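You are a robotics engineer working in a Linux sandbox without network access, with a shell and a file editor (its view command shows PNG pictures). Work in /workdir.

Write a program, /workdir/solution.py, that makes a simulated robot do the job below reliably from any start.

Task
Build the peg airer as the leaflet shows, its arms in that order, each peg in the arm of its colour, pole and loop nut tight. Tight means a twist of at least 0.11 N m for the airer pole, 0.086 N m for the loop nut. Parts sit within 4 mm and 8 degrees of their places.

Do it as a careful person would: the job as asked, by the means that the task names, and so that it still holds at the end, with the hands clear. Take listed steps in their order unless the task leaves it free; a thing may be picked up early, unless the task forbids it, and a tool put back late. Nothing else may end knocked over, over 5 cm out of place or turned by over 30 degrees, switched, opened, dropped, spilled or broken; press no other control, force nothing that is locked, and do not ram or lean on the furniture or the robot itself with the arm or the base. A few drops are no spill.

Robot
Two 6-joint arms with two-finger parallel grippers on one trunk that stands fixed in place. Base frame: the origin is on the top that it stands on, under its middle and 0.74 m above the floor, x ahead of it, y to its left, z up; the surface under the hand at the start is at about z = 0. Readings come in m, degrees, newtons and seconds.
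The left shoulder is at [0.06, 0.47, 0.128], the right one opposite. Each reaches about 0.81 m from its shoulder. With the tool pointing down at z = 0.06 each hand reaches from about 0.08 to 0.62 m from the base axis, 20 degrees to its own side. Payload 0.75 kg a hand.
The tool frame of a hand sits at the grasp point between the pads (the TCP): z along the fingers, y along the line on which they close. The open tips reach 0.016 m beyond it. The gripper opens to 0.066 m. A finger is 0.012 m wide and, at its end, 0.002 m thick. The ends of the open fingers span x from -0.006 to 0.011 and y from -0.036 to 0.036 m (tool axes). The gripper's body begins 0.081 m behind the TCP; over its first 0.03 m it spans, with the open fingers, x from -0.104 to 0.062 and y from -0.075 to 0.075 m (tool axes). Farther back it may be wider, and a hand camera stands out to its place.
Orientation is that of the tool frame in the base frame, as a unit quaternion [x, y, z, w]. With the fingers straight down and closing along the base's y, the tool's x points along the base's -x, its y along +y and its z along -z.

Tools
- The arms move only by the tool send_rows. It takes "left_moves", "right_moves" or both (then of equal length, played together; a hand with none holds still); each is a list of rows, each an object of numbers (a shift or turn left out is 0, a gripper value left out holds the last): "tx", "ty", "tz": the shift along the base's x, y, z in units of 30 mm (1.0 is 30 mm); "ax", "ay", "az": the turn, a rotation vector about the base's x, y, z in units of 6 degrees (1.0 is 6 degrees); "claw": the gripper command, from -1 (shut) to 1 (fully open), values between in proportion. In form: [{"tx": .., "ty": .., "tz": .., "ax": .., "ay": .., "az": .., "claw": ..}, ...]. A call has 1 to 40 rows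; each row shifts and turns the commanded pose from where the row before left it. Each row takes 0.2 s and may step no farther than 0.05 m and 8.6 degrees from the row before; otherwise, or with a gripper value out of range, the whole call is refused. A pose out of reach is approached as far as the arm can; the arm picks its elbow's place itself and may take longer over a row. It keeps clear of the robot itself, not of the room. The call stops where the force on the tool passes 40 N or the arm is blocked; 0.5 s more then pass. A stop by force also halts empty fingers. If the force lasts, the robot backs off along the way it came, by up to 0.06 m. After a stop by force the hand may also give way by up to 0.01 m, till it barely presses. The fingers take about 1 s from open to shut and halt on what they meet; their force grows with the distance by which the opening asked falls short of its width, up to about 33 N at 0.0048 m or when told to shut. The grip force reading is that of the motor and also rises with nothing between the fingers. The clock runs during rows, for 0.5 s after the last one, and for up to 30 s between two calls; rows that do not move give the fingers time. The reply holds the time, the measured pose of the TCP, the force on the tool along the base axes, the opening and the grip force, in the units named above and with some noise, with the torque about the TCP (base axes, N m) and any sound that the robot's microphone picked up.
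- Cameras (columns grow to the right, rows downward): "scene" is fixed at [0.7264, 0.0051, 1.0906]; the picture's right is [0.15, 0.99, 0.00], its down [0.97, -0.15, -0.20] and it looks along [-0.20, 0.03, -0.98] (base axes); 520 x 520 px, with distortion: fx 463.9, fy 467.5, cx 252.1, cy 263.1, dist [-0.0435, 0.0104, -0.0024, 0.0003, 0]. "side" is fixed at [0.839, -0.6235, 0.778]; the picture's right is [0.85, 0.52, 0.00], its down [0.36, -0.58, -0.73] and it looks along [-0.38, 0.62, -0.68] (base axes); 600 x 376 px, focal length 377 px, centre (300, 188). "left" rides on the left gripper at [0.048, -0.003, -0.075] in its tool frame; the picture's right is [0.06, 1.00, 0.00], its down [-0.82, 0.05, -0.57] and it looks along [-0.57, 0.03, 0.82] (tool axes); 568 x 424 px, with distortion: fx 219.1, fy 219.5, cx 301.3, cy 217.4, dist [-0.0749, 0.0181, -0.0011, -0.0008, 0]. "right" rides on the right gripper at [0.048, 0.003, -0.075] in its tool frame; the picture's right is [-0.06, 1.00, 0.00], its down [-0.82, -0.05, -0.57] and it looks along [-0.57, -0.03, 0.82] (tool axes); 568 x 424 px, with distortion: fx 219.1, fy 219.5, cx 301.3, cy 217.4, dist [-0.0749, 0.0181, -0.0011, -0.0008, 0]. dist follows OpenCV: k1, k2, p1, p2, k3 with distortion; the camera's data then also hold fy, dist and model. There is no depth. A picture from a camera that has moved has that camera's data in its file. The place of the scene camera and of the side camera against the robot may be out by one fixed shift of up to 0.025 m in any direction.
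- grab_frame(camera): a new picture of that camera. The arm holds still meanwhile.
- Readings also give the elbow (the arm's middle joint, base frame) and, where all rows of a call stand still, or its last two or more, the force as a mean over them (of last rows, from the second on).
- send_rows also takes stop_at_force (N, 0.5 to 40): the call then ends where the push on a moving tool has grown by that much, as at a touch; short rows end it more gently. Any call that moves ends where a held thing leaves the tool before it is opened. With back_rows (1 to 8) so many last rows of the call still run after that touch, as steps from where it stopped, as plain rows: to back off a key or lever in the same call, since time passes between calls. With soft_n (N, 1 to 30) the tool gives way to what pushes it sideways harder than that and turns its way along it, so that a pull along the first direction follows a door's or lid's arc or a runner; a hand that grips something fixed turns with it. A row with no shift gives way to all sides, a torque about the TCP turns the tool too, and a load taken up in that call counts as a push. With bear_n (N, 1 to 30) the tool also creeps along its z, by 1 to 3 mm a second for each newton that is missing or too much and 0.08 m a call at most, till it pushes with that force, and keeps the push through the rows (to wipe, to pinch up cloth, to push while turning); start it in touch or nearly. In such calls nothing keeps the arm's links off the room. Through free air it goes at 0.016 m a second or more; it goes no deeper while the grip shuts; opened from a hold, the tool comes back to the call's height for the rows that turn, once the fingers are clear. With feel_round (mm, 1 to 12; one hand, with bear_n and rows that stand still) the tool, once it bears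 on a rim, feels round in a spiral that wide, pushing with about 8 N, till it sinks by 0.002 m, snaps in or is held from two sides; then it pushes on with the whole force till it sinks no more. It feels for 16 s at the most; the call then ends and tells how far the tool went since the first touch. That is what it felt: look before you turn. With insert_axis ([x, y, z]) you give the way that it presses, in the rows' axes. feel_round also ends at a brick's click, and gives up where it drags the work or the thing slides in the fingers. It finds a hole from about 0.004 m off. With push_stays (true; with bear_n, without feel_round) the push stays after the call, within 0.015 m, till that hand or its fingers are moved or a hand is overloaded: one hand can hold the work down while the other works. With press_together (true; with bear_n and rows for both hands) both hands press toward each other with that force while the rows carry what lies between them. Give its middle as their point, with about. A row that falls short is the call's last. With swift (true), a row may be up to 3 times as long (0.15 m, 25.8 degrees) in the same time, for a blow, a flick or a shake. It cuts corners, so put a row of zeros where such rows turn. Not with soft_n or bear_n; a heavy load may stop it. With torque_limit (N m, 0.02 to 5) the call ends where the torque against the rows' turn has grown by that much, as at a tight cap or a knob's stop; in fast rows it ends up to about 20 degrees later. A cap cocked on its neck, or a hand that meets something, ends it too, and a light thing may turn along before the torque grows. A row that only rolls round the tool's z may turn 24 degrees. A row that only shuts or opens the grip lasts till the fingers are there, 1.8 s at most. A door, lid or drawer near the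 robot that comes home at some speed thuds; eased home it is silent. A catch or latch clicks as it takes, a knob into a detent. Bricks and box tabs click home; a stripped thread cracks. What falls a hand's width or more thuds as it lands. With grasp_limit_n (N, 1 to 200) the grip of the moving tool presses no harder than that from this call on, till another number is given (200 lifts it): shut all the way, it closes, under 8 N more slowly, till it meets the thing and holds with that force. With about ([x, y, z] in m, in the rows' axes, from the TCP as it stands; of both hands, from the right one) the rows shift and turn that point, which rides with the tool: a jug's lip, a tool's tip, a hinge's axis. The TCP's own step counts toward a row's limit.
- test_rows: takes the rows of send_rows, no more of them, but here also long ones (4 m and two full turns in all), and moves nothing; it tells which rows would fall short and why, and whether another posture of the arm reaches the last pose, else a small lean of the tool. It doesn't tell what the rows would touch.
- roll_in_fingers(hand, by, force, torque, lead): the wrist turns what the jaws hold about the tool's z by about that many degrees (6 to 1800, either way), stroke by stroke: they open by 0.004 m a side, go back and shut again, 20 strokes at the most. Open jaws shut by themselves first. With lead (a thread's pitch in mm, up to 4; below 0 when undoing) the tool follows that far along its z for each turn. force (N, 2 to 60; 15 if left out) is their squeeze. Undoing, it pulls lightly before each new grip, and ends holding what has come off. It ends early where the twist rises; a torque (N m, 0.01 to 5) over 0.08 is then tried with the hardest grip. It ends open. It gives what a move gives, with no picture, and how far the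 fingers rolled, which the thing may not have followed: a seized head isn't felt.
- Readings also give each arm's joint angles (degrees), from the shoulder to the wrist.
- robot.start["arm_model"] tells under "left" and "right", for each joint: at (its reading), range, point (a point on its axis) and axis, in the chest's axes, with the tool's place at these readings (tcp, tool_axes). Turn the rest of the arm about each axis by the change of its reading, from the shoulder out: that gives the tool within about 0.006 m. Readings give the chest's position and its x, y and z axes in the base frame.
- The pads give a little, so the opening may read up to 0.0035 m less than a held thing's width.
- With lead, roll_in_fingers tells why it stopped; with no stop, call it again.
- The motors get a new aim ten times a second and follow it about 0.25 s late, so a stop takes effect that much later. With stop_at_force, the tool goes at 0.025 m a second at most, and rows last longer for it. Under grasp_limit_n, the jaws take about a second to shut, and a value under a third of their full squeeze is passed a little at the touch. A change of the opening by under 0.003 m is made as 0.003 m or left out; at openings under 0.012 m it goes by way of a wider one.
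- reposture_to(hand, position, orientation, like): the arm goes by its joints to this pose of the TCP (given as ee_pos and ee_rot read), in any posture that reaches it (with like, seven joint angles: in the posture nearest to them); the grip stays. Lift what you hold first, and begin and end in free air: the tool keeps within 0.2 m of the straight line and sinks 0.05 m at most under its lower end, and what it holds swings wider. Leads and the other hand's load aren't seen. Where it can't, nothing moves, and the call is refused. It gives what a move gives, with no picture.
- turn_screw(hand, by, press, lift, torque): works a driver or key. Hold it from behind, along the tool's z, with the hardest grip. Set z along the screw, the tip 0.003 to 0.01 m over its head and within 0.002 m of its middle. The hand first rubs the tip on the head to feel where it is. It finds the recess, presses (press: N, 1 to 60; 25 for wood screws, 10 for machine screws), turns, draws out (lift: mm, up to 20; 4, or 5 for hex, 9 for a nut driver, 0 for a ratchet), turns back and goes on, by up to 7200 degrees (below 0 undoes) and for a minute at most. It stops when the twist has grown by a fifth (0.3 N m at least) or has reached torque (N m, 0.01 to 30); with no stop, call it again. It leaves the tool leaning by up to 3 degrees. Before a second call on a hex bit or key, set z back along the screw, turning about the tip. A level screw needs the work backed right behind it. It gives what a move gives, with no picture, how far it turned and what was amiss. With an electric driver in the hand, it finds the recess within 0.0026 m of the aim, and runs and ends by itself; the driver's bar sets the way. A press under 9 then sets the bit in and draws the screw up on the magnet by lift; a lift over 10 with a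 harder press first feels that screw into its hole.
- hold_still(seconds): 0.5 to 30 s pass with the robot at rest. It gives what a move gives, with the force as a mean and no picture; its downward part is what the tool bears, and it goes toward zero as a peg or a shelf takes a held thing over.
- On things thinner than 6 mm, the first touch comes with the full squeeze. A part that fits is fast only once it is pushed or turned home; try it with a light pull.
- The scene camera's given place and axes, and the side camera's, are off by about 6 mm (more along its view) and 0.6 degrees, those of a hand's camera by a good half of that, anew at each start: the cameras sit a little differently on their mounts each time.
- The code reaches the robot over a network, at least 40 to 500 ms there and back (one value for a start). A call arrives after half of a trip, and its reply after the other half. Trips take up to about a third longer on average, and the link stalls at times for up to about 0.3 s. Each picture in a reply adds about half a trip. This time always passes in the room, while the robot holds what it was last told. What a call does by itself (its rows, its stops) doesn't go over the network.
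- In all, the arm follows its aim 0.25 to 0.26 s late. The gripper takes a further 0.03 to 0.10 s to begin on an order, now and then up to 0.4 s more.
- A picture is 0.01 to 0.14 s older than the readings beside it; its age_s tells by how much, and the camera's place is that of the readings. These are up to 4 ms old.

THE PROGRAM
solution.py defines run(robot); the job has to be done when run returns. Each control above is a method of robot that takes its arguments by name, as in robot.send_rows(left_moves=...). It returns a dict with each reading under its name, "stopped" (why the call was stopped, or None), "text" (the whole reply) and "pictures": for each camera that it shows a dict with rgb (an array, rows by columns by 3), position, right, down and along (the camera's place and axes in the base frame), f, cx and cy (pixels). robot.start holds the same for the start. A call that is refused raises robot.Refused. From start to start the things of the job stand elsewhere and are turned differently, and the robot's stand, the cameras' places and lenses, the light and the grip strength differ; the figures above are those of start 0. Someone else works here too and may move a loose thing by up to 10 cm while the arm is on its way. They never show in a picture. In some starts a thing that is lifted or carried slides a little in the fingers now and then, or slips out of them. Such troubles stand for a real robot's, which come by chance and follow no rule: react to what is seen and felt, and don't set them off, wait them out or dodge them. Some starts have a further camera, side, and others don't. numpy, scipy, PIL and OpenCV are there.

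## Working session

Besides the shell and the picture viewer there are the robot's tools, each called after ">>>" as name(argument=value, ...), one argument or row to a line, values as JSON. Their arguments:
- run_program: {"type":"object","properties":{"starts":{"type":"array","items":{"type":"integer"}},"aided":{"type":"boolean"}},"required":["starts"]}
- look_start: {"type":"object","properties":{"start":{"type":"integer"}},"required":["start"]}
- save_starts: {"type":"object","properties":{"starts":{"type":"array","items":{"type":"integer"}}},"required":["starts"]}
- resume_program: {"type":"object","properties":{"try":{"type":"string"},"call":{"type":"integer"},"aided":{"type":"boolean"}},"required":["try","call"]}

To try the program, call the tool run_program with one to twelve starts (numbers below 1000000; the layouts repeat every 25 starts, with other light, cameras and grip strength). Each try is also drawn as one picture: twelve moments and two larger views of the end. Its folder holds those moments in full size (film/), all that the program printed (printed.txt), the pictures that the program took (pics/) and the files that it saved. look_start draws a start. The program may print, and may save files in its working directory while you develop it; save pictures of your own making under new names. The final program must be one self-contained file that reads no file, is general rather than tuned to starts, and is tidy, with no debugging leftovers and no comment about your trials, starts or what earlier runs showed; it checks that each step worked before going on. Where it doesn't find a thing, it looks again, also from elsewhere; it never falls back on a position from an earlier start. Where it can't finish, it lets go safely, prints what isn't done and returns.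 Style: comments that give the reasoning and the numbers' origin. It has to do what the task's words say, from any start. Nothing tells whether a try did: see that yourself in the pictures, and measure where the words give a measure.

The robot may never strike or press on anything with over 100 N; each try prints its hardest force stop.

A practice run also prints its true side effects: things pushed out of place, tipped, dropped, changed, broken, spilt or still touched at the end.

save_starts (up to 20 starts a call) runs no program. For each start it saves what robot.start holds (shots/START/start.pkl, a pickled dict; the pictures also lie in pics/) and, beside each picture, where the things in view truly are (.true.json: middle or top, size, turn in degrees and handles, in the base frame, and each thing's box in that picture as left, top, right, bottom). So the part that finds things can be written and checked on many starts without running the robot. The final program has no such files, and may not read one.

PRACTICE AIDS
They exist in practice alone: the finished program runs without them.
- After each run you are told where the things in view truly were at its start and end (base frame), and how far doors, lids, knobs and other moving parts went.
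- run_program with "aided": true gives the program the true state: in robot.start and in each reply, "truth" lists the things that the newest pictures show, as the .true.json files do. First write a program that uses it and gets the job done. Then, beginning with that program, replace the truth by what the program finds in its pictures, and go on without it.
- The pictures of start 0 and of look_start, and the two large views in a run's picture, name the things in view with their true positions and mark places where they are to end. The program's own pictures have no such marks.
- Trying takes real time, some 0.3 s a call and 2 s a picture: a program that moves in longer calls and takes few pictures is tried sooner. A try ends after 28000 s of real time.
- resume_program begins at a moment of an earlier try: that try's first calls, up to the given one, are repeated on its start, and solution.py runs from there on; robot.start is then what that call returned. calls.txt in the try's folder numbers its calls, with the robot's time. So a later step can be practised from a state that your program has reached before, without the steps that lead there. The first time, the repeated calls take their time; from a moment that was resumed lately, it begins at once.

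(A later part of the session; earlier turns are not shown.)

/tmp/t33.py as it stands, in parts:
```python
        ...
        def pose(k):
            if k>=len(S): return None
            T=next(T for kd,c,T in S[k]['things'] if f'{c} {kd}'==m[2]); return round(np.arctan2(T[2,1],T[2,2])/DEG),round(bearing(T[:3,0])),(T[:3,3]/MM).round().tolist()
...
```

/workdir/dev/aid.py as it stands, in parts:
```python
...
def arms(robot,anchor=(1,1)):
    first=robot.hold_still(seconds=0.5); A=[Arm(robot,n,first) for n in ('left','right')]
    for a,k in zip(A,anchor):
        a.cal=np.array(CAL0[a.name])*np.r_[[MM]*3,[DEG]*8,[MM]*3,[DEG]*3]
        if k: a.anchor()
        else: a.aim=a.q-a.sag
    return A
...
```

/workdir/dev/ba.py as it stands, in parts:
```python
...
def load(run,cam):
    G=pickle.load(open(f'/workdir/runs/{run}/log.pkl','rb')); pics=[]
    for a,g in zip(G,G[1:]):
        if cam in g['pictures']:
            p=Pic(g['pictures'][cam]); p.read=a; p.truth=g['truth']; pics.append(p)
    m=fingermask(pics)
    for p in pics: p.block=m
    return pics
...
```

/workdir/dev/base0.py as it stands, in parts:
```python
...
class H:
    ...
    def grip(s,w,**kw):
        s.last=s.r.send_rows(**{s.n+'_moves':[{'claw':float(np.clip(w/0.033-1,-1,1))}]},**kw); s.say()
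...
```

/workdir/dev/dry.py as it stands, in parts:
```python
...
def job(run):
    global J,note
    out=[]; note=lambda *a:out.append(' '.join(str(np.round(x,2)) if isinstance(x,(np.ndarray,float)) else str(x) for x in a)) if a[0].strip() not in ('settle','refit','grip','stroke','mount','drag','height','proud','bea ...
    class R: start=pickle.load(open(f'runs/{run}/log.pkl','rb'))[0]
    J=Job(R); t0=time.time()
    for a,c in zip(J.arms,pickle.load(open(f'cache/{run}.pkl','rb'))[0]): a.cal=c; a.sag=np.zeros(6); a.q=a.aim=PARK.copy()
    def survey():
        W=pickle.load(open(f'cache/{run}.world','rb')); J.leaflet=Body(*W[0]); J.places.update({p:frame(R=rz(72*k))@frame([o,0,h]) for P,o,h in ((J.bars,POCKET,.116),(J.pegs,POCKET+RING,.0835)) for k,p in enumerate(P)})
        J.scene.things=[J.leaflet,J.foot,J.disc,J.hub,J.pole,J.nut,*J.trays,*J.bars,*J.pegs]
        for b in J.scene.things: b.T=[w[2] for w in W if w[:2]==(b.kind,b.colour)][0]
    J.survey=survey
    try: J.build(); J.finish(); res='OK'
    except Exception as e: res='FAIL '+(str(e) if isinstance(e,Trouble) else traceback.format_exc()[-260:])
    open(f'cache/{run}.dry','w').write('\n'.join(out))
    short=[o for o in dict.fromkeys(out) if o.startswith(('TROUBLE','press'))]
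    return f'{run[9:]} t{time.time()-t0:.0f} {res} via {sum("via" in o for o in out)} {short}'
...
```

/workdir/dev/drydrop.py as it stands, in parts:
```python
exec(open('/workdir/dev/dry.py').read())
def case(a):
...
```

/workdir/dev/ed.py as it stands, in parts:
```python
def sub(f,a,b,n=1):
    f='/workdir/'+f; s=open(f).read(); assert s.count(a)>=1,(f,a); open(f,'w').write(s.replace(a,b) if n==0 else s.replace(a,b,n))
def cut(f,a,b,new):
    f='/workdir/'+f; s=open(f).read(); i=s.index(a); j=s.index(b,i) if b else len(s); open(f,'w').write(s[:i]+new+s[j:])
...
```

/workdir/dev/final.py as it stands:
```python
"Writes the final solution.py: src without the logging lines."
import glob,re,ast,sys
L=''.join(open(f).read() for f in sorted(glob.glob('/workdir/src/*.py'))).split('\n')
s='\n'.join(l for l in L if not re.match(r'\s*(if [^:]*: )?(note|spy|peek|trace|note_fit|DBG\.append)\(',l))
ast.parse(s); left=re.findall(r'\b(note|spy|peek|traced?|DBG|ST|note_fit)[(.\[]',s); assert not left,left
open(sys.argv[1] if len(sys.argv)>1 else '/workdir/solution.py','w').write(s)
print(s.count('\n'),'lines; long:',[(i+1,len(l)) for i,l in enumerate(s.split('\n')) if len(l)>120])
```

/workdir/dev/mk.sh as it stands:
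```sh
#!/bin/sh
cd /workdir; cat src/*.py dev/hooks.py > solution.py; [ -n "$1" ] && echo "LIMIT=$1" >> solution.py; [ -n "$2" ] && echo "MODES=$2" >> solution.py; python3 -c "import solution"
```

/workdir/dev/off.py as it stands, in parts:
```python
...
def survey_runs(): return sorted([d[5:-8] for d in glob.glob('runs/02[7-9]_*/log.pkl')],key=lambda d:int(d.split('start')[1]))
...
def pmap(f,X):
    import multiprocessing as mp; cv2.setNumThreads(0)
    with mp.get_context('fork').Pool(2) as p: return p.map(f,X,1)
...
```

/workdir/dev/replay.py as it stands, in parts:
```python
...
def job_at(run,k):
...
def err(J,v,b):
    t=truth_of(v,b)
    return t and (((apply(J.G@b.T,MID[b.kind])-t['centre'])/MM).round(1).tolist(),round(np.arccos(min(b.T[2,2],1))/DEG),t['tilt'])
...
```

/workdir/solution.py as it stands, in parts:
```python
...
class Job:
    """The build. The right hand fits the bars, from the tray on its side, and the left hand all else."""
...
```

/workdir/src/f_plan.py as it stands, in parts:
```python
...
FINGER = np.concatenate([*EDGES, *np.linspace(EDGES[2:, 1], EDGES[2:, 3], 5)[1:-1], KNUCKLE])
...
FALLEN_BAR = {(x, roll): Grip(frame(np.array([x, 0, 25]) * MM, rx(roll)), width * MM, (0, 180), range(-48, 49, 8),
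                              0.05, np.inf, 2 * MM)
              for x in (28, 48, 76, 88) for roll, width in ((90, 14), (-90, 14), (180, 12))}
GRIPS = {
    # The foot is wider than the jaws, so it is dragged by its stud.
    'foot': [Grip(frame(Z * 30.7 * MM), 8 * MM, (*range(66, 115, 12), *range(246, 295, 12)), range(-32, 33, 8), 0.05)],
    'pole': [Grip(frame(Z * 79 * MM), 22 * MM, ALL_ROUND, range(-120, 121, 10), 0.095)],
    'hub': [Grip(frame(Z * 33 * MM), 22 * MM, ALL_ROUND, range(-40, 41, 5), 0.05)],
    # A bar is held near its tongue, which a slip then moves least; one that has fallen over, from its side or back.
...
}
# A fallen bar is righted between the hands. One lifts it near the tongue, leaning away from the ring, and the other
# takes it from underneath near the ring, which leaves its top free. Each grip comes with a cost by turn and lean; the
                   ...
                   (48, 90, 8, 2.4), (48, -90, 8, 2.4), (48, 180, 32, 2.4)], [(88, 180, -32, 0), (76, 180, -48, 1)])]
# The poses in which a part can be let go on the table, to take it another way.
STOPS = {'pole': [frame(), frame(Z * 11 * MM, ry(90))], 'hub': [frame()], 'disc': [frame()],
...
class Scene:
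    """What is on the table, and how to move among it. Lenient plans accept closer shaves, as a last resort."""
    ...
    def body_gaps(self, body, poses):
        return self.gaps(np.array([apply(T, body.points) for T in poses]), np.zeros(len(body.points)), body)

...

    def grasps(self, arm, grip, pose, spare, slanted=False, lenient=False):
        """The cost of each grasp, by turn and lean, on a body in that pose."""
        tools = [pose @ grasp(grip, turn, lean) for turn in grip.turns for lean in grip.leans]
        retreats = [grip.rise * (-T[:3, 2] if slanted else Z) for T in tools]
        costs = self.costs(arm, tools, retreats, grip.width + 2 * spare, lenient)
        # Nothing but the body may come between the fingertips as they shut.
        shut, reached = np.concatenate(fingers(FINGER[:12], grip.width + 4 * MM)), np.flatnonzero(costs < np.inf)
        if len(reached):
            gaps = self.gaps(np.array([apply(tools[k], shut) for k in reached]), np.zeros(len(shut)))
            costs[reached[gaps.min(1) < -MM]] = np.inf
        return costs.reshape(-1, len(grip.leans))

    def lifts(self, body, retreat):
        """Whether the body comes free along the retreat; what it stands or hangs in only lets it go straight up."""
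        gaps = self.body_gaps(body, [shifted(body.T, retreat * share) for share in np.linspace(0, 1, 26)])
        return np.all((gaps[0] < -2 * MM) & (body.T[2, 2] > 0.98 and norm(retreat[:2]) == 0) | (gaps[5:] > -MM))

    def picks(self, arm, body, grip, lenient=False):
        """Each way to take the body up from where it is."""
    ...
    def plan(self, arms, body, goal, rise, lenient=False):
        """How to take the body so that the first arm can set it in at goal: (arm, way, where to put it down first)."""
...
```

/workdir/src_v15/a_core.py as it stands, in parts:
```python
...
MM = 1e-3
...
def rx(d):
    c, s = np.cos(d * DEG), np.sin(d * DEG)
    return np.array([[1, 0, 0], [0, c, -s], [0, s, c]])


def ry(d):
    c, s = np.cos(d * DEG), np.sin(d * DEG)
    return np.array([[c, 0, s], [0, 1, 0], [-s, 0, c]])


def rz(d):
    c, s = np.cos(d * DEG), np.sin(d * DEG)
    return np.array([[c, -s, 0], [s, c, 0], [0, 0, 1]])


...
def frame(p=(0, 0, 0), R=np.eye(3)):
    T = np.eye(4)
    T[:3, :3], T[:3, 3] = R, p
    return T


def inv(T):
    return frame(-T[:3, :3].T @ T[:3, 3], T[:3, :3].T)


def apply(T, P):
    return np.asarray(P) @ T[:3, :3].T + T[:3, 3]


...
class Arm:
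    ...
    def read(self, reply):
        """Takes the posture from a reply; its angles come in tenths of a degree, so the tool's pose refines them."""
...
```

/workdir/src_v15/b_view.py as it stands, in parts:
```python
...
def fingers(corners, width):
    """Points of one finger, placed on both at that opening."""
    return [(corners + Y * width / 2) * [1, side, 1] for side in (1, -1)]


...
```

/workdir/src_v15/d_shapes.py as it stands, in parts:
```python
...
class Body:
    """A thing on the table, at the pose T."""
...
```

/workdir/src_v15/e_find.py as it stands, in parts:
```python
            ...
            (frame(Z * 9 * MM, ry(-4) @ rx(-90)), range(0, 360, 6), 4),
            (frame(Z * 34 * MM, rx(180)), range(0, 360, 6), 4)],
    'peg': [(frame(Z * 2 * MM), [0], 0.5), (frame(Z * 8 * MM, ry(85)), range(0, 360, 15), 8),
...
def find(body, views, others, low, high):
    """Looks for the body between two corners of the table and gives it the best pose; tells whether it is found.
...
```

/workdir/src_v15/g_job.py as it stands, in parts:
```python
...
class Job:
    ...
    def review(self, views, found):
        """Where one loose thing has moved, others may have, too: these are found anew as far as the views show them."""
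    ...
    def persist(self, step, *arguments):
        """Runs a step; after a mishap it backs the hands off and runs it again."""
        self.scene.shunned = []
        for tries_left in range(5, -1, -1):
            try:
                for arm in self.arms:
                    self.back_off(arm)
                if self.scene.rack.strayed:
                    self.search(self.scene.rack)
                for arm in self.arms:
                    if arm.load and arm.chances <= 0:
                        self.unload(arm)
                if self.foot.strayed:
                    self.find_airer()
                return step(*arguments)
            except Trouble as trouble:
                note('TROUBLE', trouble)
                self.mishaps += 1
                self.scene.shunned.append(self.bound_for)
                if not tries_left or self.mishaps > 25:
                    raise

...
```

View /workdir/v/a.png

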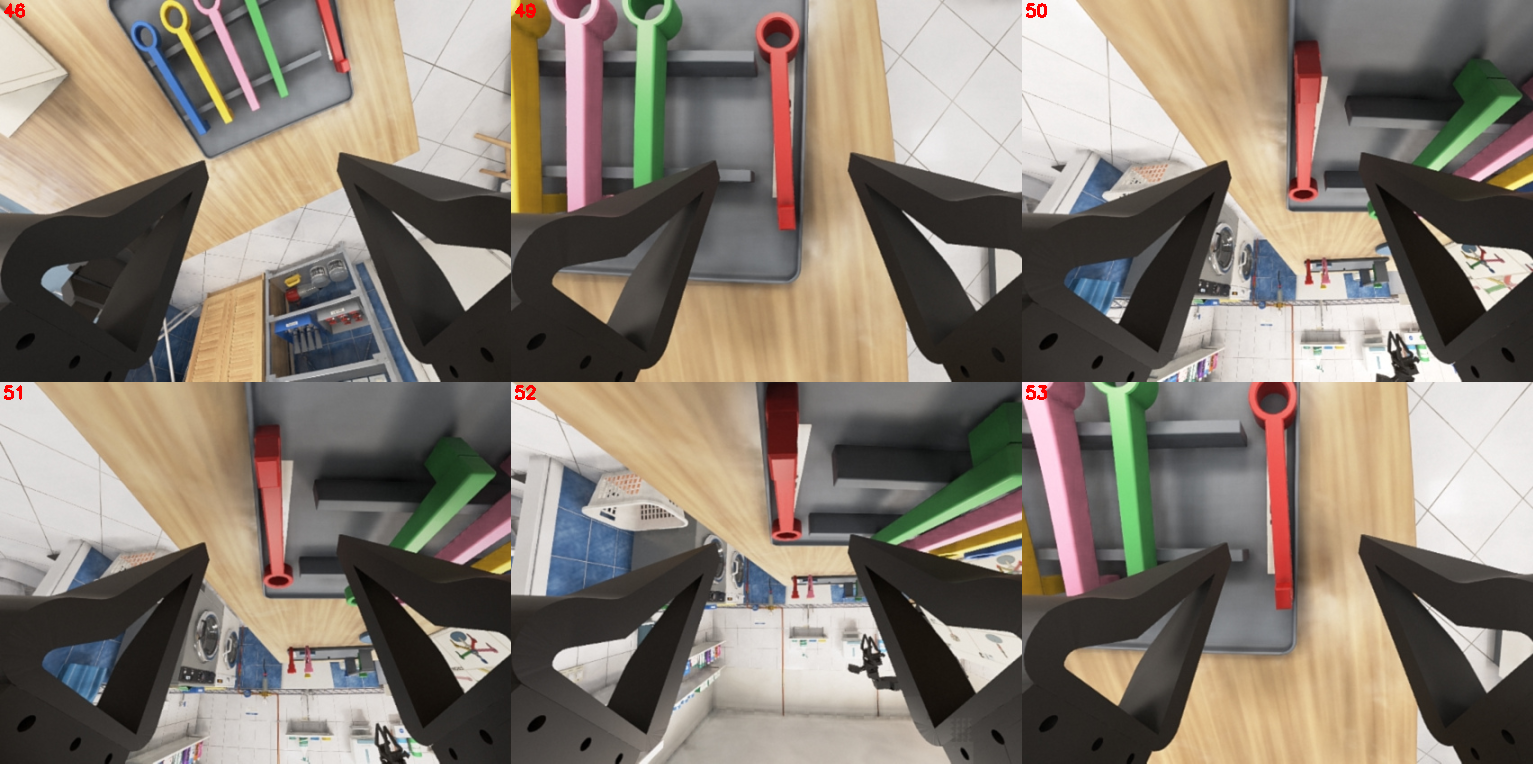

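```bash
cd /workdir && grep -n "^def rim" -A6 src/d_shapes.py && cat > /tmp/e6.py <<'EOF'
exec(open('/workdir/dev/ed.py').read())
cut(F,"# A fallen bar is righted between the hands.","# The poses in which a part can be let go",
'''# A fallen bar is righted between the hands. One lifts it near the tongue (beside a tray's rim, with the fingertips),
# and the other takes it from underneath nearer the ring, which leaves its top free. Each grip comes with a cost by turn
# and lean. Its least lean away from the ring leaves room for the second hand, or keeps the fingers 4 mm off the ring.
OFF_RING = np.outer([1, -1], FALLEN_BAR[28, 90].leans)
LIFTS = [(FALLEN_BAR[x, roll]._replace(short=short * MM), np.where(OFF_RING >= least, x / 20 + short / 3, np.inf))
         for x, roll, least in ((28, 90, 0), (28, -90, 0), (28, 180, 24), (48, 90, 8), (48, -90, 8), (48, 180, 32))
         for short in (2, 7)]
RELAYS = [(FALLEN_BAR[x, 180], np.where(OFF_RING >= least, cost, np.inf))
          for x, least, cost in ((88, -32, 0), (76, -48, 1))]
''')
sub(F,'''        shut, reached = np.concatenate(fingers(FINGER[:12], grip.width + 4 * MM)), np.flatnonzero(costs < np.inf)
''','''        shut = np.vstack([np.vstack(fingers(FINGER[:12], grip.width + more)) for more in (4 * MM, spare + 2 * MM)])
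        reached = np.flatnonzero(costs < np.inf)
''')
sub(G,"for tries_left in range(5, -1, -1):","for tries_left in range(9, -1, -1):")
sub(G,"self.mishaps > 25","self.mishaps > 30")
EOF
python3 /tmp/e6.py; cat > /tmp/t76.py <<'EOF'
exec(open('/workdir/dev/replay.py').read())
note_fit=lambda *a:0; note=print
for run,k in (('055_start662',49),('055_start662',51),('055_start662',57),('055_start668',47)):
    J,v=job_at(run,k); S=J.scene; b=J.bars[0]
    S.table=Delaunay(np.concatenate([apply(t.T,t.points) for t in S.things]+[[a.shoulder for a in J.arms]])[:,:2])
    S.canopy=Body('canopy',None,frame(J.foot.T[:3,3])); J.left.other,J.right.other=J.right,J.left
    goal=frame(J.foot.T[:3,3],rz(265))@J.places[b]; print(run,k,((inv(J.trays[1].T)@b.T)[:3,[0,3]].T).round(3).tolist())
    for len_ in (False,True):
        t=time.time(); p=S.plan(J.arms[::-1],b,goal,0.03,len_); print(len_,p and (p[0].name,p[1].grip.pose[0,3],p[1].grip.short),round(time.time()-t))
EOF
timeout 200 python3 /tmp/t76.py; python3 dev/pics.py 055_start668 - 0.9 3 41 42 48
```

```text
118:def rim(x, y):
119-    """The four low walls of a tray with these half sizes."""
120-    return [Block((-a, b - 4, 0), (a, b, 7), rz(turn))
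121-            for a, b, turn in ((x, y, 0), (y, x, 90), (x, y, 180), (y, x, 270))]
122-
123-
124-SHELF = Block((-120, -110, 68), (-85, 110, 74))     # the top of the peg rack, which stands on the parts tray
055_start662 49 [[-0.078, 0.997, 0.012], [0.121, -0.065, 0.035]]
  direct red arm 9.350847268316818 -24 (0.004, False) inf False
False ('right', np.float64(0.028), 0.007) 0
  direct red arm 8.33870106574567 32 (0.008, False) inf True
True ('right', np.float64(0.028), 0.007) 0
055_start662 51 [[-0.064, 0.998, 0.022], [0.113, -0.067, 0.035]]
  via red arm [ 300.     -307.7625   32.    ] -1.0 11.563272863561732 0 0.012 0.002 False
False ('right', np.float64(0.048), 0.002) 8
  direct red arm 8.892041852761807 24 (0.008, False) inf True
True ('right', np.float64(0.028), 0.007) 0
055_start662 57 [[-0.055, 0.997, 0.048], [0.106, -0.069, 0.034]]
False None 1
True None 1
055_start668 47 [[0.261, 0.965, -0.012], [0.078, -0.063, -0.004]]
False None 1
True None 2
```

View /workdir/v/a.png

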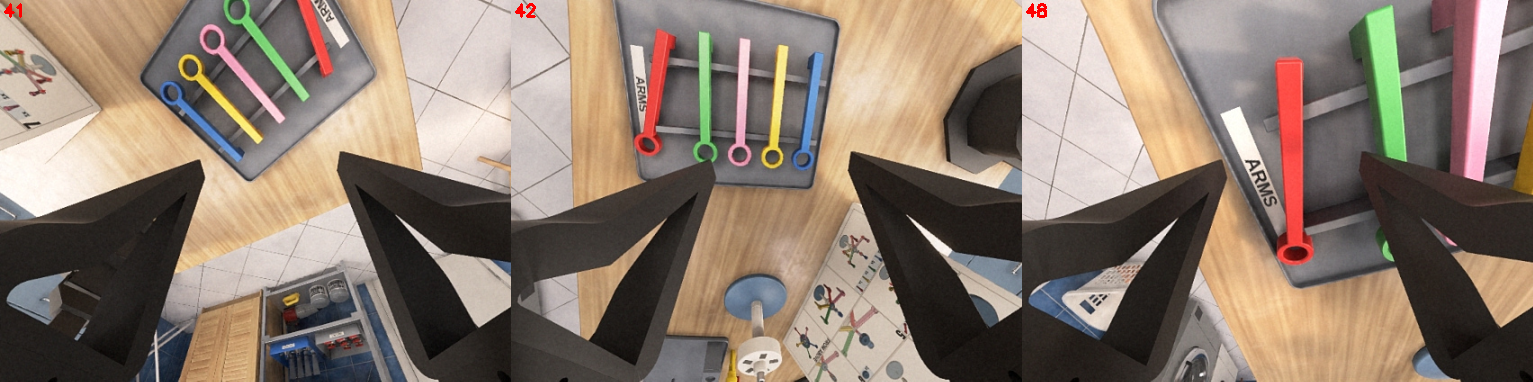

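```bash
cd /workdir && sed -n 1,7p src/e_find.py; sed -n 78,130p src/e_find.py; cat > /tmp/t77.py <<'EOF'
exec(open('/workdir/dev/replay.py').read())
note_fit=lambda *a:0; note=print
for run,k in (('055_start662',48),('055_start662',57),('055_start668',43),('055_start668',47)):
    J,v=job_at(run,k); S=J.scene; b=J.bars[0]; V=J.V[k-3:k+1]
    S.table=Delaunay(np.concatenate([apply(t.T,t.points) for t in S.things]+[[a.shoulder for a in J.arms]])[:,:2])
    S.canopy=Body('canopy',None,frame(J.foot.T[:3,3])); J.left.other,J.right.other=J.right,J.left
    print(find(b,V,S.things,(.45,-.45),(.7,-.2))); J.review(V,b)
    goal=frame(J.foot.T[:3,3],rz(265))@J.places[b]; print(run,k,((inv(J.trays[1].T)@b.T)[:3,[0,3]].T).round(3).tolist(),err(J,v,b),[(round(x[0]),*np.round(x[1:3],2)) for x in DBG[-8:]] if 0 else '',S.lifts(b,.05*Z),(S.body_gaps(b,[b.T]).min()/MM).round(1))
    for len_ in (False,True):
        t=time.time(); p=S.plan(J.arms[::-1],b,goal,0.03,len_); print(len_,p and (p[0].name,p[1].grip.pose[0,3],p[1].grip.short),round(time.time()-t))
EOF
timeout 200 python3 /tmp/t77.py
```

```text
# ---------------------------------------------------------------- finding things

CELL = 3 * MM
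# How each thing can rest, as laid out and then as fallen (the pole also against the rack, a peg on top of it): its pose
# (a tray's floor is 4 mm up), the turns about the vertical that are worth trying, and how far it may tilt.
    """
    x, y = np.meshgrid(np.arange(low[0], high[0], CELL), np.arange(low[1], high[1], CELL), indexing='ij')
    ground = np.dstack([x, y, 0 * x])
    layer = layers(body, views, others, ground)
    top, found = 0.08, [(0, 0, 0, body.T)]

    def try_out(pose, tilt, score):
        body.T = pose
        near = sorted((view for view in views if len(body.outline(view, others)[0]) > 12),
                      key=lambda view: norm(view.T[:3, 3] - pose[:3, 3]))[:7]
        support, _ = fit([body], near, (8, 8, 3 if tilt else 0, tilt, tilt, 8), others)
        if tilt > 1:
            support, _ = fit([body], near, (8,) * 6, others, frame(apply(body.T, body.points.mean(0))))
        sunk = apply(body.T, body.points)[:, 2].min() < -5 * MM
        # Glare and labels are white, too, so white parts need the best outline, above all where they may tilt.
        needed = 0.6 + 0.1 * (tilt > 1) if body.colour == 'white' else 0.35 if score > 0.4 else 0.5
        if not sunk and support > needed:
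            found.append((support + 0.6 * score - 0.1 * bool(fallen), support, score, body.T))
        DBG.append((round(float(score), 2), round(float(support), 2)))

    for fallen, (pose, turns, tilt) in enumerate(RESTS[body.kind]):
        filters, n = slices(body, pose)
        turners = [cv2.getRotationMatrix2D((n, n), turn, 1) for turn in turns]
        scores = np.array([sum(cv2.filter2D(layer(h), -1, cv2.warpAffine(level, M, level.shape),
                                            borderType=cv2.BORDER_REPLICATE) for h, level in filters) for M in turners])
        top = max(top, scores.max())
        for _ in range(3):
            k, i, j = np.unravel_index(scores.argmax(), scores.shape)
            if scores[k, i, j] >= 0.6 * top:
                try_out(frame(ground[i, j], rz(turns[k])) @ pose, tilt, scores[k, i, j])
                scores[:, norm(ground - ground[i, j]) < 0.02] = -1
        _, support, score, best = max(found, key=first)
        if support > 0.78 and not fallen:
            break
    if support and fallen and body.kind == 'arm':
        # By its colour alone a bar is much the same on its other sides, and end for end.
        middle = frame(np.array([68, 0, 25]) * MM)
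        for flip, roll in itertools.product((0, 180), range(0, 360, 90)):
            try_out(best @ middle @ frame(R=rz(flip) @ rx(roll)) @ inv(middle), 4, score)
    _, support, _, body.T = max(found, key=first)
    return support > 0


def read_leaflet(points, views):
    """The leaflet as a body, and the bars' colours in its figure from above, anticlockwise; None if it isn't seen.

    The sheet leans at 60 degrees in front of the trunk, and its plane is the one that the features there lie in.
    """
    normal, offset = main_plane(points[(abs(points - [0.2, 0, 0.16]) < [0.2, 0.35, 0.13]).all(1)], 60)
    across = unit(np.cross(Z, normal))
    sheet = frame(X * offset / normal[0], np.c_[across, np.cross(normal, across), normal])
    # Flatten its lowest 110 mm, at a pixel a millimetre and with the paper made white, from the three sharpest views.
    x, y = np.meshgrid(np.arange(-350, 351), np.arange(110))
True
055_start662 48 [[-0.078, 0.997, 0.013], [0.121, -0.065, 0.035]] ([0.5, 1.1, -0.3], 178, 180)  True -1.4
  direct red arm 9.409983015621682 -24 (0.004, False) inf False
False ('right', np.float64(0.028), 0.007) 0
  direct red arm 8.399270757129006 32 (0.008, False) inf True
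True ('right', np.float64(0.028), 0.007) 0
True
  REVIEW pink arm False
055_start662 57 [[-0.064, 0.998, 0.004], [0.124, -0.064, 0.036]] ([0.5, 1.6, -0.1], 178, 180)  True -0.5
  direct red arm 7.657691528938467 24 (0.008, False) inf False
False ('right', np.float64(0.028), 0.007) 0
  direct red arm 7.657691528938467 24 (0.008, False) inf True
True ('right', np.float64(0.028), 0.007) 0
True
055_start668 43 [[0.287, 0.948, -0.138], [0.076, -0.062, 0.007]] ([0.6, -0.1, -1.0], 8, 10)  True -1.9
  direct red arm 7.163948390185785 -6 (0.008, False) 4 False
False ('right', np.float64(0.044), 0) 0
  direct red arm 7.163948390185785 -6 (0.008, False) 4 True
True ('right', np.float64(0.044), 0) 0
True
055_start668 47 [[0.256, 0.967, -0.012], [0.078, -0.062, -0.005]] ([0.7, -0.9, -3.3], 1, 10)  True -3.5
  direct red arm 7.475582484661378 -6 (0.008, False) 4 False
False ('right', np.float64(0.044), 0) 0
  direct red arm 7.475582484661378 -6 (0.008, False) 4 True
True ('right', np.float64(0.044), 0) 0
```

```bash
cd /workdir && cat > /tmp/e7.py <<'EOF'
exec(open('/workdir/dev/ed.py').read())
sub(E,"""            (frame(Z * 34 * MM, rx(180)), range(0, 360, 6), 4)],""","""            (frame(Z * 34 * MM, rx(180)), range(0, 360, 6), 4), (frame(Z * 9 * MM, ry(10)), range(0, 360, 6), 4)],""")
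sub(E,"""# How each thing can rest, as laid out and then as fallen (the pole also against the rack, a peg on top of it): its pose
# (a tray's floor is 4 mm up), the turns about the vertical that are worth trying, and how far it may tilt.""",
"""# How each thing can rest, as laid out and then as fallen (the pole also against the rack, a peg on top of it, a bar on
# one rib): its pose (a tray's floor is 4 mm up), the turns about the vertical worth trying, and how far it may tilt.""")
EOF
python3 /tmp/e7.py; sed -i "s/(('055_start662',48),('055_start662',57),/(/; s/(False,True)/(False,)/" /tmp/t77.py; timeout 100 python3 /tmp/t77.py; sh dev/mk.sh 1150 "{'else':{'arm':[1,0,1,0,0,1,0,0,1]}}"
```

```text
True
055_start668 43 [[0.287, 0.948, -0.139], [0.076, -0.063, 0.007]] ([0.6, -0.2, -0.9], 9, 10)  True -1.8
  direct red arm 7.166471235728864 -6 (0.008, False) 4 False
False ('right', np.float64(0.044), 0) 0
True
055_start668 47 [[0.256, 0.967, -0.012], [0.078, -0.062, -0.005]] ([0.7, -0.9, -3.3], 1, 10)  True -3.5
  direct red arm 7.475582484661378 -6 (0.008, False) 4 False
False ('right', np.float64(0.044), 0) 0
```

>>> run_program(
  starts=[662,668,655,678],
  aided=true,
)

```text
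start 662: the program ran to its end; ended at 1154 s after 606 calls; force stops 0; side effects: airer arm4 is still touched; picture: runs/056_start662/film.png
truly, at the start (base frame, m): airer foot middle [0.475, 0.002, 0.016], turned 98.0 degrees; airer hub middle [0.498, 0.26, 0.023], turned 90.0 degrees; red airer arm middle [0.582, -0.32, 0.022], turned 82.0 degrees; red swivel peg middle [0.63, 0.185, 0.038], turned 67.0 degrees; yellow airer arm middle [0.448, -0.301, 0.022], turned 82.0 degrees; yellow swivel peg middle [0.579, 0.472, 0.038], turned -60.0 degrees; green airer arm middle [0.537, -0.314, 0.022], turned 82.0 degrees; green swivel peg middle [0.445, 0.17, 0.038], turned 105.0 degrees; blue airer arm middle [0.404, -0.294, 0.022], turned 82.0 degrees; blue swivel peg middle [0.415, 0.479, 0.038], turned 98.0 degrees; pink airer arm middle [0.493, -0.307, 0.022], turned 82.0 degrees; pink swivel peg middle [0.581, 0.173, 0.038], turned -150.0 degrees; clamp disc middle [0.58, 0.26, 0.01], turned 90.0 degrees; airer pole middle [0.495, 0.39, 0.08], turned 90.0 degrees; loop nut middle [0.58, 0.38, 0.029], turned 90.0 degrees; airer leaflet middle [0.176, 0.02, 0.133], turned 89.0 degrees
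truly, at the end (base frame, m): airer foot middle [0.39, 0.056, 0.016], turned 102.0 degrees; airer hub middle [0.39, 0.056, 0.129], turned -75.0 degrees; red airer arm middle [0.474, 0.023, 0.13], turned -21.0 degrees; red swivel peg middle [0.63, 0.185, 0.038], turned 67.0 degrees; yellow airer arm middle [0.447, 0.126, 0.129], turned 51.0 degrees; yellow swivel peg middle [0.579, 0.472, 0.038], turned -60.0 degrees; green airer arm middle [0.341, 0.132, 0.129], turned 123.0 degrees; green swivel peg middle [0.407, 0.278, 0.048], turned 145.0 degrees; blue airer arm middle [0.303, 0.034, 0.131], turned -165.0 degrees; blue swivel peg middle [0.415, 0.479, 0.038], turned 98.0 degrees; pink airer arm middle [0.427, 0.007, 0.308], turned -176.0 degrees; pink swivel peg middle [0.581, 0.173, 0.038], turned -150.0 degrees; clamp disc middle [0.58, 0.26, 0.01], turned 90.0 degrees; airer pole middle [0.39, 0.056, 0.096], turned -66.0 degrees; loop nut middle [0.58, 0.38, 0.029], turned 90.0 degrees; airer leaflet middle [0.176, 0.02, 0.133], turned 89.0 degrees
The white pole is screwed down with 0.33 N m.
*{self.name + '_moves': rows[i:i + 40]}))
              ~~~~~~~~~~~~~~~~~~~~^^^^^^^^^^^^^^^^^^^^^^^^^^^^^^^^^^^^^^^^^^
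  File "solution.py", line 2494, in f
    if ST['clock']>LIMIT: raise RuntimeError('time limit')
                          ^^^^^^^^^^^^^^^^^^^^^^^^^^^^^^^^
RuntimeError: time limit

['TROUBLE the red arm left the fingers', 'TROUBLE the red arm left the fingers', 'TROUBLE the green arm left the fingers', 'TROUBLE the pink arm left the fingers']

start 668: the program ran to its end; ended at 1153 s after 589 calls; force stops 0; side effects: none; picture: runs/056_start668/film.png
truly, at the start (base frame, m): airer foot middle [0.445, 0.028, 0.016], turned 104.0 degrees; airer hub middle [0.512, 0.248, 0.023], turned 94.0 degrees; red airer arm middle [0.583, -0.302, 0.022], turned 103.0 degrees; red swivel peg middle [0.327, 0.371, 0.038], turned -64.0 degrees; yellow airer arm middle [0.451, -0.332, 0.022], turned 103.0 degrees; yellow swivel peg middle [0.372, 0.238, 0.038], turned -116.0 degrees; green airer arm middle [0.539, -0.312, 0.022], turned 103.0 degrees; green swivel peg middle [0.658, 0.401, 0.038], turned 170.0 degrees; blue airer arm middle [0.407, -0.342, 0.022], turned 103.0 degrees; blue swivel peg middle [0.537, 0.482, 0.038], turned -116.0 degrees; pink airer arm middle [0.495, -0.322, 0.022], turned 103.0 degrees; pink swivel peg middle [0.628, 0.447, 0.038], turned 51.0 degrees; clamp disc middle [0.594, 0.254, 0.01], turned 94.0 degrees; airer pole middle [0.5, 0.378, 0.08], turned 94.0 degrees; loop nut middle [0.586, 0.374, 0.029], turned 94.0 degrees; airer arm tray middle [0.508, -0.323, 0.012], turned 103.0 degrees
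truly, at the end (base frame, m): airer foot middle [0.372, 0.039, 0.016], turned 101.0 degrees; airer hub middle [0.372, 0.039, 0.129], turned 146.0 degrees; red airer arm middle [0.459, 0.014, 0.13], turned -16.0 degrees; red swivel peg middle [0.327, 0.371, 0.038], turned -64.0 degrees; yellow airer arm middle [0.422, 0.114, 0.13], turned 56.0 degrees; yellow swivel peg middle [0.372, 0.238, 0.038], turned -116.0 degrees; green airer arm middle [0.316, 0.109, 0.13], turned 128.0 degrees; green swivel peg middle [0.658, 0.401, 0.038], turned 170.0 degrees; blue airer arm middle [0.288, 0.008, 0.13], turned -160.0 degrees; blue swivel peg middle [0.537, 0.482, 0.038], turned -116.0 degrees; pink airer arm middle [0.375, -0.051, 0.13], turned -88.0 degrees; pink swivel peg middle [0.628, 0.447, 0.038], turned 51.0 degrees; clamp disc middle [0.594, 0.254, 0.01], turned 94.0 degrees; airer pole middle [0.372, 0.039, 0.096], turned -57.0 degrees; loop nut middle [0.585, 0.374, 0.029], turned 94.0 degrees; airer arm tray middle [0.508, -0.323, 0.012], turned 103.0 degrees
The white pole is screwed down with 0.35 N m.
*{self.name + '_moves': rows[i:i + 40]}))
              ~~~~~~~~~~~~~~~~~~~~^^^^^^^^^^^^^^^^^^^^^^^^^^^^^^^^^^^^^^^^^^
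  File "solution.py", line 2494, in f
    if ST['clock']>LIMIT: raise RuntimeError('time limit')
                          ^^^^^^^^^^^^^^^^^^^^^^^^^^^^^^^^
RuntimeError: time limit

['TROUBLE the red arm left the fingers', 'TROUBLE the yellow arm left the fingers', 'TROUBLE the blue arm left the fingers']

start 655: the program ran to its end; ended at 1151 s after 625 calls; force stops 0; side effects: none; picture: runs/056_start655/film.png
truly, at the start (base frame, m): airer foot middle [0.459, 0.034, 0.016], turned 72.0 degrees; airer hub middle [0.525, 0.248, 0.023], turned 86.0 degrees; red airer arm middle [0.547, -0.373, 0.022], turned 82.0 degrees; red swivel peg middle [0.342, 0.16, 0.038], turned 0.0 degrees; yellow airer arm middle [0.413, -0.354, 0.022], turned 82.0 degrees; yellow swivel peg middle [0.347, 0.241, 0.038], turned 43.0 degrees; green airer arm middle [0.502, -0.367, 0.022], turned 82.0 degrees; green swivel peg middle [0.536, 0.436, 0.038], turned -81.0 degrees; blue airer arm middle [0.368, -0.348, 0.022], turned 82.0 degrees; blue swivel peg middle [0.482, 0.184, 0.038], turned -3.0 degrees; pink airer arm middle [0.457, -0.36, 0.022], turned 82.0 degrees; pink swivel peg middle [0.434, 0.474, 0.038], turned -73.0 degrees; clamp disc middle [0.607, 0.243, 0.01], turned 86.0 degrees; airer pole middle [0.531, 0.378, 0.08], turned 86.0 degrees; loop nut middle [0.615, 0.362, 0.029], turned 86.0 degrees; airer leaflet middle [0.19, 0.011, 0.133], turned 90.0 degrees
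truly, at the end (base frame, m): airer foot middle [0.402, 0.069, 0.016], turned 70.0 degrees; airer hub middle [0.402, 0.07, 0.129], turned -3.0 degrees; red airer arm middle [0.486, 0.037, 0.13], turned -21.0 degrees; red swivel peg middle [0.437, 0.314, 0.048], turned -2.0 degrees; yellow airer arm middle [0.459, 0.139, 0.13], turned 51.0 degrees; yellow swivel peg middle [0.347, 0.241, 0.038], turned 43.0 degrees; green airer arm middle [0.354, 0.146, 0.13], turned 123.0 degrees; green swivel peg middle [0.536, 0.436, 0.038], turned -81.0 degrees; blue airer arm middle [0.315, 0.047, 0.13], turned -165.0 degrees; blue swivel peg middle [0.442, 0.401, 0.048], turned 53.0 degrees; pink airer arm middle [0.397, -0.02, 0.13], turned -93.0 degrees; pink swivel peg middle [0.434, 0.474, 0.038], turned -73.0 degrees; clamp disc middle [0.402, 0.07, 0.155], turned 100.0 degrees; airer pole middle [0.402, 0.069, 0.096], turned 15.0 degrees; loop nut middle [0.613, 0.363, 0.029], turned 86.0 degrees; airer leaflet middle [0.19, 0.011, 0.133], turned 90.0 degrees
The white pole is screwed down with 0.33 N m.
*{self.name + '_moves': rows[i:i + 40]}))
              ~~~~~~~~~~~~~~~~~~~~^^^^^^^^^^^^^^^^^^^^^^^^^^^^^^^^^^^^^^^^^^
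  File "solution.py", line 2494, in f
    if ST['clock']>LIMIT: raise RuntimeError('time limit')
                          ^^^^^^^^^^^^^^^^^^^^^^^^^^^^^^^^
RuntimeError: time limit

['TROUBLE the red arm left the fingers', 'TROUBLE the yellow arm left the fingers', 'TROUBLE the blue arm left the fingers']

start 678: the program ran to its end; ended at 1158 s after 520 calls; force stops 0; side effects: airer arm3 is still touched; picture: runs/056_start678/film.png
truly, at the start (base frame, m): airer foot middle [0.455, -0.002, 0.016], turned 80.0 degrees; airer hub middle [0.519, 0.255, 0.023], turned 89.0 degrees; red airer arm middle [0.585, -0.368, 0.022], turned 76.0 degrees; red swivel peg middle [0.659, 0.366, 0.017], turned -40.0 degrees; yellow airer arm middle [0.454, -0.336, 0.022], turned 76.0 degrees; yellow swivel peg middle [0.485, 0.191, 0.038], turned 2.0 degrees; green airer arm middle [0.541, -0.357, 0.022], turned 76.0 degrees; green swivel peg middle [0.323, 0.408, 0.038], turned 21.0 degrees; blue airer arm middle [0.41, -0.326, 0.022], turned 76.0 degrees; blue swivel peg middle [0.673, 0.201, 0.038], turned -80.0 degrees; pink airer arm middle [0.498, -0.347, 0.022], turned 76.0 degrees; pink swivel peg middle [0.443, 0.146, 0.038], turned -97.0 degrees; clamp disc middle [0.601, 0.254, 0.01], turned 89.0 degrees; airer pole middle [0.519, 0.385, 0.08], turned 89.0 degrees; loop nut middle [0.603, 0.373, 0.029], turned 89.0 degrees; airer leaflet middle [0.19, 0.048, 0.133], turned 89.0 degrees
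truly, at the end (base frame, m): airer foot middle [0.4, 0.062, 0.016], turned 81.0 degrees; airer hub middle [0.399, 0.062, 0.129], turned -5.0 degrees; red airer arm middle [0.459, 0.13, 0.129], turned 49.0 degrees; red swivel peg middle [0.657, 0.367, 0.017], turned -40.0 degrees; yellow airer arm middle [0.353, 0.139, 0.128], turned 121.0 degrees; yellow swivel peg middle [0.429, 0.403, 0.048], turned 133.0 degrees; green airer arm middle [0.312, 0.042, 0.13], turned -167.0 degrees; green swivel peg middle [0.323, 0.408, 0.038], turned 21.0 degrees; blue airer arm middle [0.407, -0.007, 0.312], turned 61.0 degrees; blue swivel peg middle [0.673, 0.201, 0.038], turned -80.0 degrees; pink airer arm middle [0.503, -0.349, 0.022], turned 66.0 degrees; pink swivel peg middle [0.427, 0.274, 0.048], turned -12.0 degrees; clamp disc middle [0.6, 0.254, 0.01], turned 89.0 degrees; airer pole middle [0.399, 0.062, 0.096], turned 124.0 degrees; loop nut middle [0.601, 0.374, 0.029], turned 89.0 degrees; airer leaflet middle [0.19, 0.048, 0.133], turned 89.0 degrees
The white pole is screwed down with 0.35 N m.
*{self.name + '_moves': rows[i:i + 40]}))
              ~~~~~~~~~~~~~~~~~~~~^^^^^^^^^^^^^^^^^^^^^^^^^^^^^^^^^^^^^^^^^^
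  File "solution.py", line 2494, in f
    if ST['clock']>LIMIT: raise RuntimeError('time limit')
                          ^^^^^^^^^^^^^^^^^^^^^^^^^^^^^^^^
RuntimeError: time limit

['TROUBLE the red arm left the fingers', 'TROUBLE the yellow arm left the fingers', 'TROUBLE the blue arm left the fingers']
```

```bash
cd /workdir; python3 dev/final.py; for r in 662 668 655 678; do echo == $r; awk '/INJECT/{f=1} f' runs/056_start$r/log.txt | grep "TROUBLE\|meet\|via\|SEARCH\|inf \(True\|False\)" | sed 's/\[[^]]*\]//' | cut -c1-90 | head -36; done
```

```text
2393 lines; long: []
== 662
409 c253 p42 TROUBLE the red arm left the fingers
409 c253 p42 SEARCH red arm | err  tilt 12/12
443 c264 p46 via red arm  0.99 9.16 -34 0.01 0 False
525 c302 p49 TROUBLE the red arm left the fingers
525 c302 p49 SEARCH red arm | err  tilt 91/90
552 c311 p53 direct red arm 4.94 0 (0.008, False) inf False
579 c319 p54 meet right 2.19  -24 88.0
601 c329 p56 meet left 6.12  -34 13.0
784 c441 p70 TROUBLE the green arm left the fingers
784 c441 p70 SEARCH green arm | err  tilt 92/90
814 c451 p74 direct green arm 5.11 0 (0.008, False) inf False
839 c458 p75 meet right 2.23  32 88.0
861 c468 p77 meet left 5.08  -30 13.0
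1036 c569 p91 TROUBLE the pink arm left the fingers
1036 c569 p91 SEARCH pink arm | err  tilt 93/90
1073 c580 p95 direct pink arm 3.15 0 (0.008, False) inf False
1102 c591 p96 meet right 2.1  -24 88.0
1127 c601 p98 meet left 5.31  -30 13.0
== 668
437 c256 p41 TROUBLE the red arm left the fingers
437 c256 p41 SEARCH red arm | err  tilt 9/10
610 c345 p52 TROUBLE the yellow arm left the fingers
610 c345 p52 SEARCH yellow arm | err  tilt 94/90
638 c355 p56 direct yellow arm 6.09 -8 (0.008, False) inf False
664 c362 p57 meet right 1.45  -32 88.0
689 c373 p59 meet left 5.05  -30 13.0
888 c477 p73 TROUBLE the blue arm left the fingers
888 c477 p73 SEARCH blue arm | err  tilt 80/90
927 c488 p77 direct blue arm 4.53 8 (0.008, False) inf False
960 c497 p78 meet right 2.53  -32 88.0
990 c509 p80 meet left 5.05  -30 13.0
== 655
483 c288 p51 TROUBLE the red arm left the fingers
483 c288 p51 SEARCH red arm | err  tilt 0/0
614 c355 p62 TROUBLE the yellow arm left the fingers
614 c355 p62 SEARCH yellow arm | err  tilt 93/90
646 c365 p66 direct yellow arm 8.16 -8 (0.004, False) inf False
675 c374 p67 meet right 1.48  -32 88.0
698 c384 p69 meet left 5.56  -30 13.0
879 c484 p83 TROUBLE the blue arm left the fingers
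879 c484 p83 SEARCH blue arm | err  tilt 82/90
906 c493 p87 direct blue arm 3.42 0 (0.008, False) inf False
930 c500 p88 meet right 2.13  -24 88.0
962 c514 p90 meet left 5.72  -26 13.0
== 678
552 c278 p45 TROUBLE the red arm left the fingers
552 c278 p45 SEARCH red arm | err  tilt 11/11
720 c347 p56 TROUBLE the yellow arm left the fingers
720 c347 p56 SEARCH yellow arm | err  tilt 103/86
761 c358 p60 direct yellow arm 7.76 0 (0.008, False) inf False
791 c365 p61 meet right 1.74  32 88.0
819 c375 p63 meet left 5.56  -30 13.0
1040 c481 p77 TROUBLE the blue arm left the fingers
1040 c481 p77 SEARCH blue arm | err  tilt 92/92
1071 c491 p81 via blue arm  0.0 11.99 -16 0.01 0.0 False
1126 c509 p83 direct blue arm 5.11 0 (0.008, False) inf False
1140 c517 p84 meet right 2.17  32 88.0
```

```bash
cd /workdir && cat > /tmp/t78drop.py <<'EOF'
exec(open('/workdir/dev/dry.py').read())
import textwrap
s=open('src_v15/f_plan.py').read(); ns={}
exec(textwrap.dedent(s[s.index('    def grasps('):s.index('    def lifts(')]).replace('def grasps','def old_grasps')); new_grasps=Scene.grasps
def case(run):
    class R: start=pickle.load(open(f'runs/{run}/log.pkl','rb'))[0]
    J=Job(R); S=J.scene
    for a,c in zip(J.arms,pickle.load(open(f'cache/{run}.pkl','rb'))[0]): a.cal=c
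    W=pickle.load(open(f'cache/{run}.world','rb')); J.leaflet=Body(*W[0])
    S.things=[J.leaflet,J.foot,J.disc,J.hub,J.pole,J.nut,*J.trays,*J.bars,*J.pegs]
    for b in S.things: b.T=[w[2] for w in W if w[:2]==(b.kind,b.colour)][0]
    out=[]
    for b in [J.disc,J.nut,*J.bars[:2],*[p for p in J.pegs if p.T[2,2]<.9]]:
        n=[]
        for Scene.grasps in old_grasps,new_grasps: n.append([len(S.picks(J.arms[b.kind=='arm'],b,GRIPS[b.kind][0],l)) for l in (False,True)])
        if n[0]!=n[1]: out.append((str(b),*n))
    if out: print(run[9:],out,flush=True)
pmap(case,survey_runs())
EOF
timeout 150 python3 /tmp/t78drop.py; echo rc $?; diff /tmp/final_v15.py solution.py; grep -n -i "start [0-9]\|trial\|debug\|practice\|truth\|open(" solution.py | head
```

```text
103 [('red peg', [19, 68], [19, 65])]
108 [('blue peg', [36, 72], [36, 69])]
110 [('slate disc', [257, 421], [257, 417]), ('pink peg', [0, 53], [0, 27])]
113 [('red peg', [0, 20], [0, 9]), ('blue peg', [0, 38], [0, 33])]
120 [('yellow peg', [26, 66], [26, 62])]
121 [('pink peg', [65, 106], [65, 99])]
124 [('white nut', [0, 17], [0, 4]), ('blue peg', [32, 82], [32, 80])]
rc 0
914,915c914,915
< # How each thing can rest, as laid out and then as fallen (the pole also against the rack, a peg on top of it): its pose
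< # (a tray's floor is 4 mm up), the turns about the vertical that are worth trying, and how far it may tilt.
---
> # How each thing can rest, as laid out and then as fallen (the pole also against the rack, a peg on top of it, a bar on
> # one rib): its pose (a tray's floor is 4 mm up), the turns about the vertical worth trying, and how far it may tilt.
926c926
<             (frame(Z * 34 * MM, rx(180)), range(0, 360, 6), 4)],
---
>             (frame(Z * 34 * MM, rx(180)), range(0, 360, 6), 4), (frame(Z * 9 * MM, ry(10)), range(0, 360, 6), 4)],
1089c1089
<               for x in (28, 48, 100) for roll, width in ((90, 14), (-90, 14), (180, 12))}
---
>               for x in (28, 48, 76, 88) for roll, width in ((90, 14), (-90, 14), (180, 12))}
1111,1115c1111,1119
< # A fallen bar is righted between the hands. One lifts it near the tongue, leaning away from the ring, and the other
< # takes it from underneath near the ring, which leaves its top free. Each grip comes with a cost by turn and lean.
< LIFTS = [(FALLEN_BAR[x, roll], np.where(np.outer([1, -1], FALLEN_BAR[x, roll].leans) >= least, x / 20, np.inf))
<          for x, roll, least in ((28, 90, 0), (28, -90, 0), (28, 180, 24), (48, 90, 8), (48, -90, 8), (48, 180, 32))]
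< RELAYS = [(FALLEN_BAR[100, 180], 0)]
---
> # A fallen bar is righted between the hands. One lifts it near the tongue (beside a tray's rim, with the fingertips),
> # and the other takes it from underneath nearer the ring, which leaves its top free. Each grip comes with a cost by turn
> # and lean. Its least lean away from the ring leaves room for the second hand, or keeps the fingers 4 mm off the ring.
> OFF_RING = np.outer([1, -1], FALLEN_BAR[28, 90].leans)
> LIFTS = [(FALLEN_BAR[x, roll]._replace(short=short * MM), np.where(OFF_RING >= least, x / 20 + short / 3, np.inf))
>          for x, roll, least in ((28, 90, 0), (28, -90, 0), (28, 180, 24), (48, 90, 8), (48, -90, 8), (48, 180, 32))
>          for short in (2, 7)]
> RELAYS = [(FALLEN_BAR[x, 180], np.where(OFF_RING >= least, cost, np.inf))
>           for x, least, cost in ((88, -32, 0), (76, -48, 1))]
1276c1280,1281
<         shut, reached = np.concatenate(fingers(FINGER[:12], grip.width + 4 * MM)), np.flatnonzero(costs < np.inf)
---
>         shut = np.vstack([np.vstack(fingers(FINGER[:12], grip.width + more)) for more in (4 * MM, spare + 2 * MM)])
>         reached = np.flatnonzero(costs < np.inf)
2020c2025
<         for tries_left in range(5, -1, -1):
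---
>         for tries_left in range(9, -1, -1):
2035c2040
<                 if not tries_left or self.mishaps > 25:
---
>                 if not tries_left or self.mishaps > 30:
```

```bash
cd /workdir && cp solution.py /tmp/check_sol.py && python3 dev/final.py && cmp solution.py /tmp/check_sol.py && wc -l solution.py && python3 -m py_compile solution.py && grep -n -i "truth\|open(\|imwrite\|pickle" solution.py | head
```

```text
2393 lines; long: []
2393 solution.py
```

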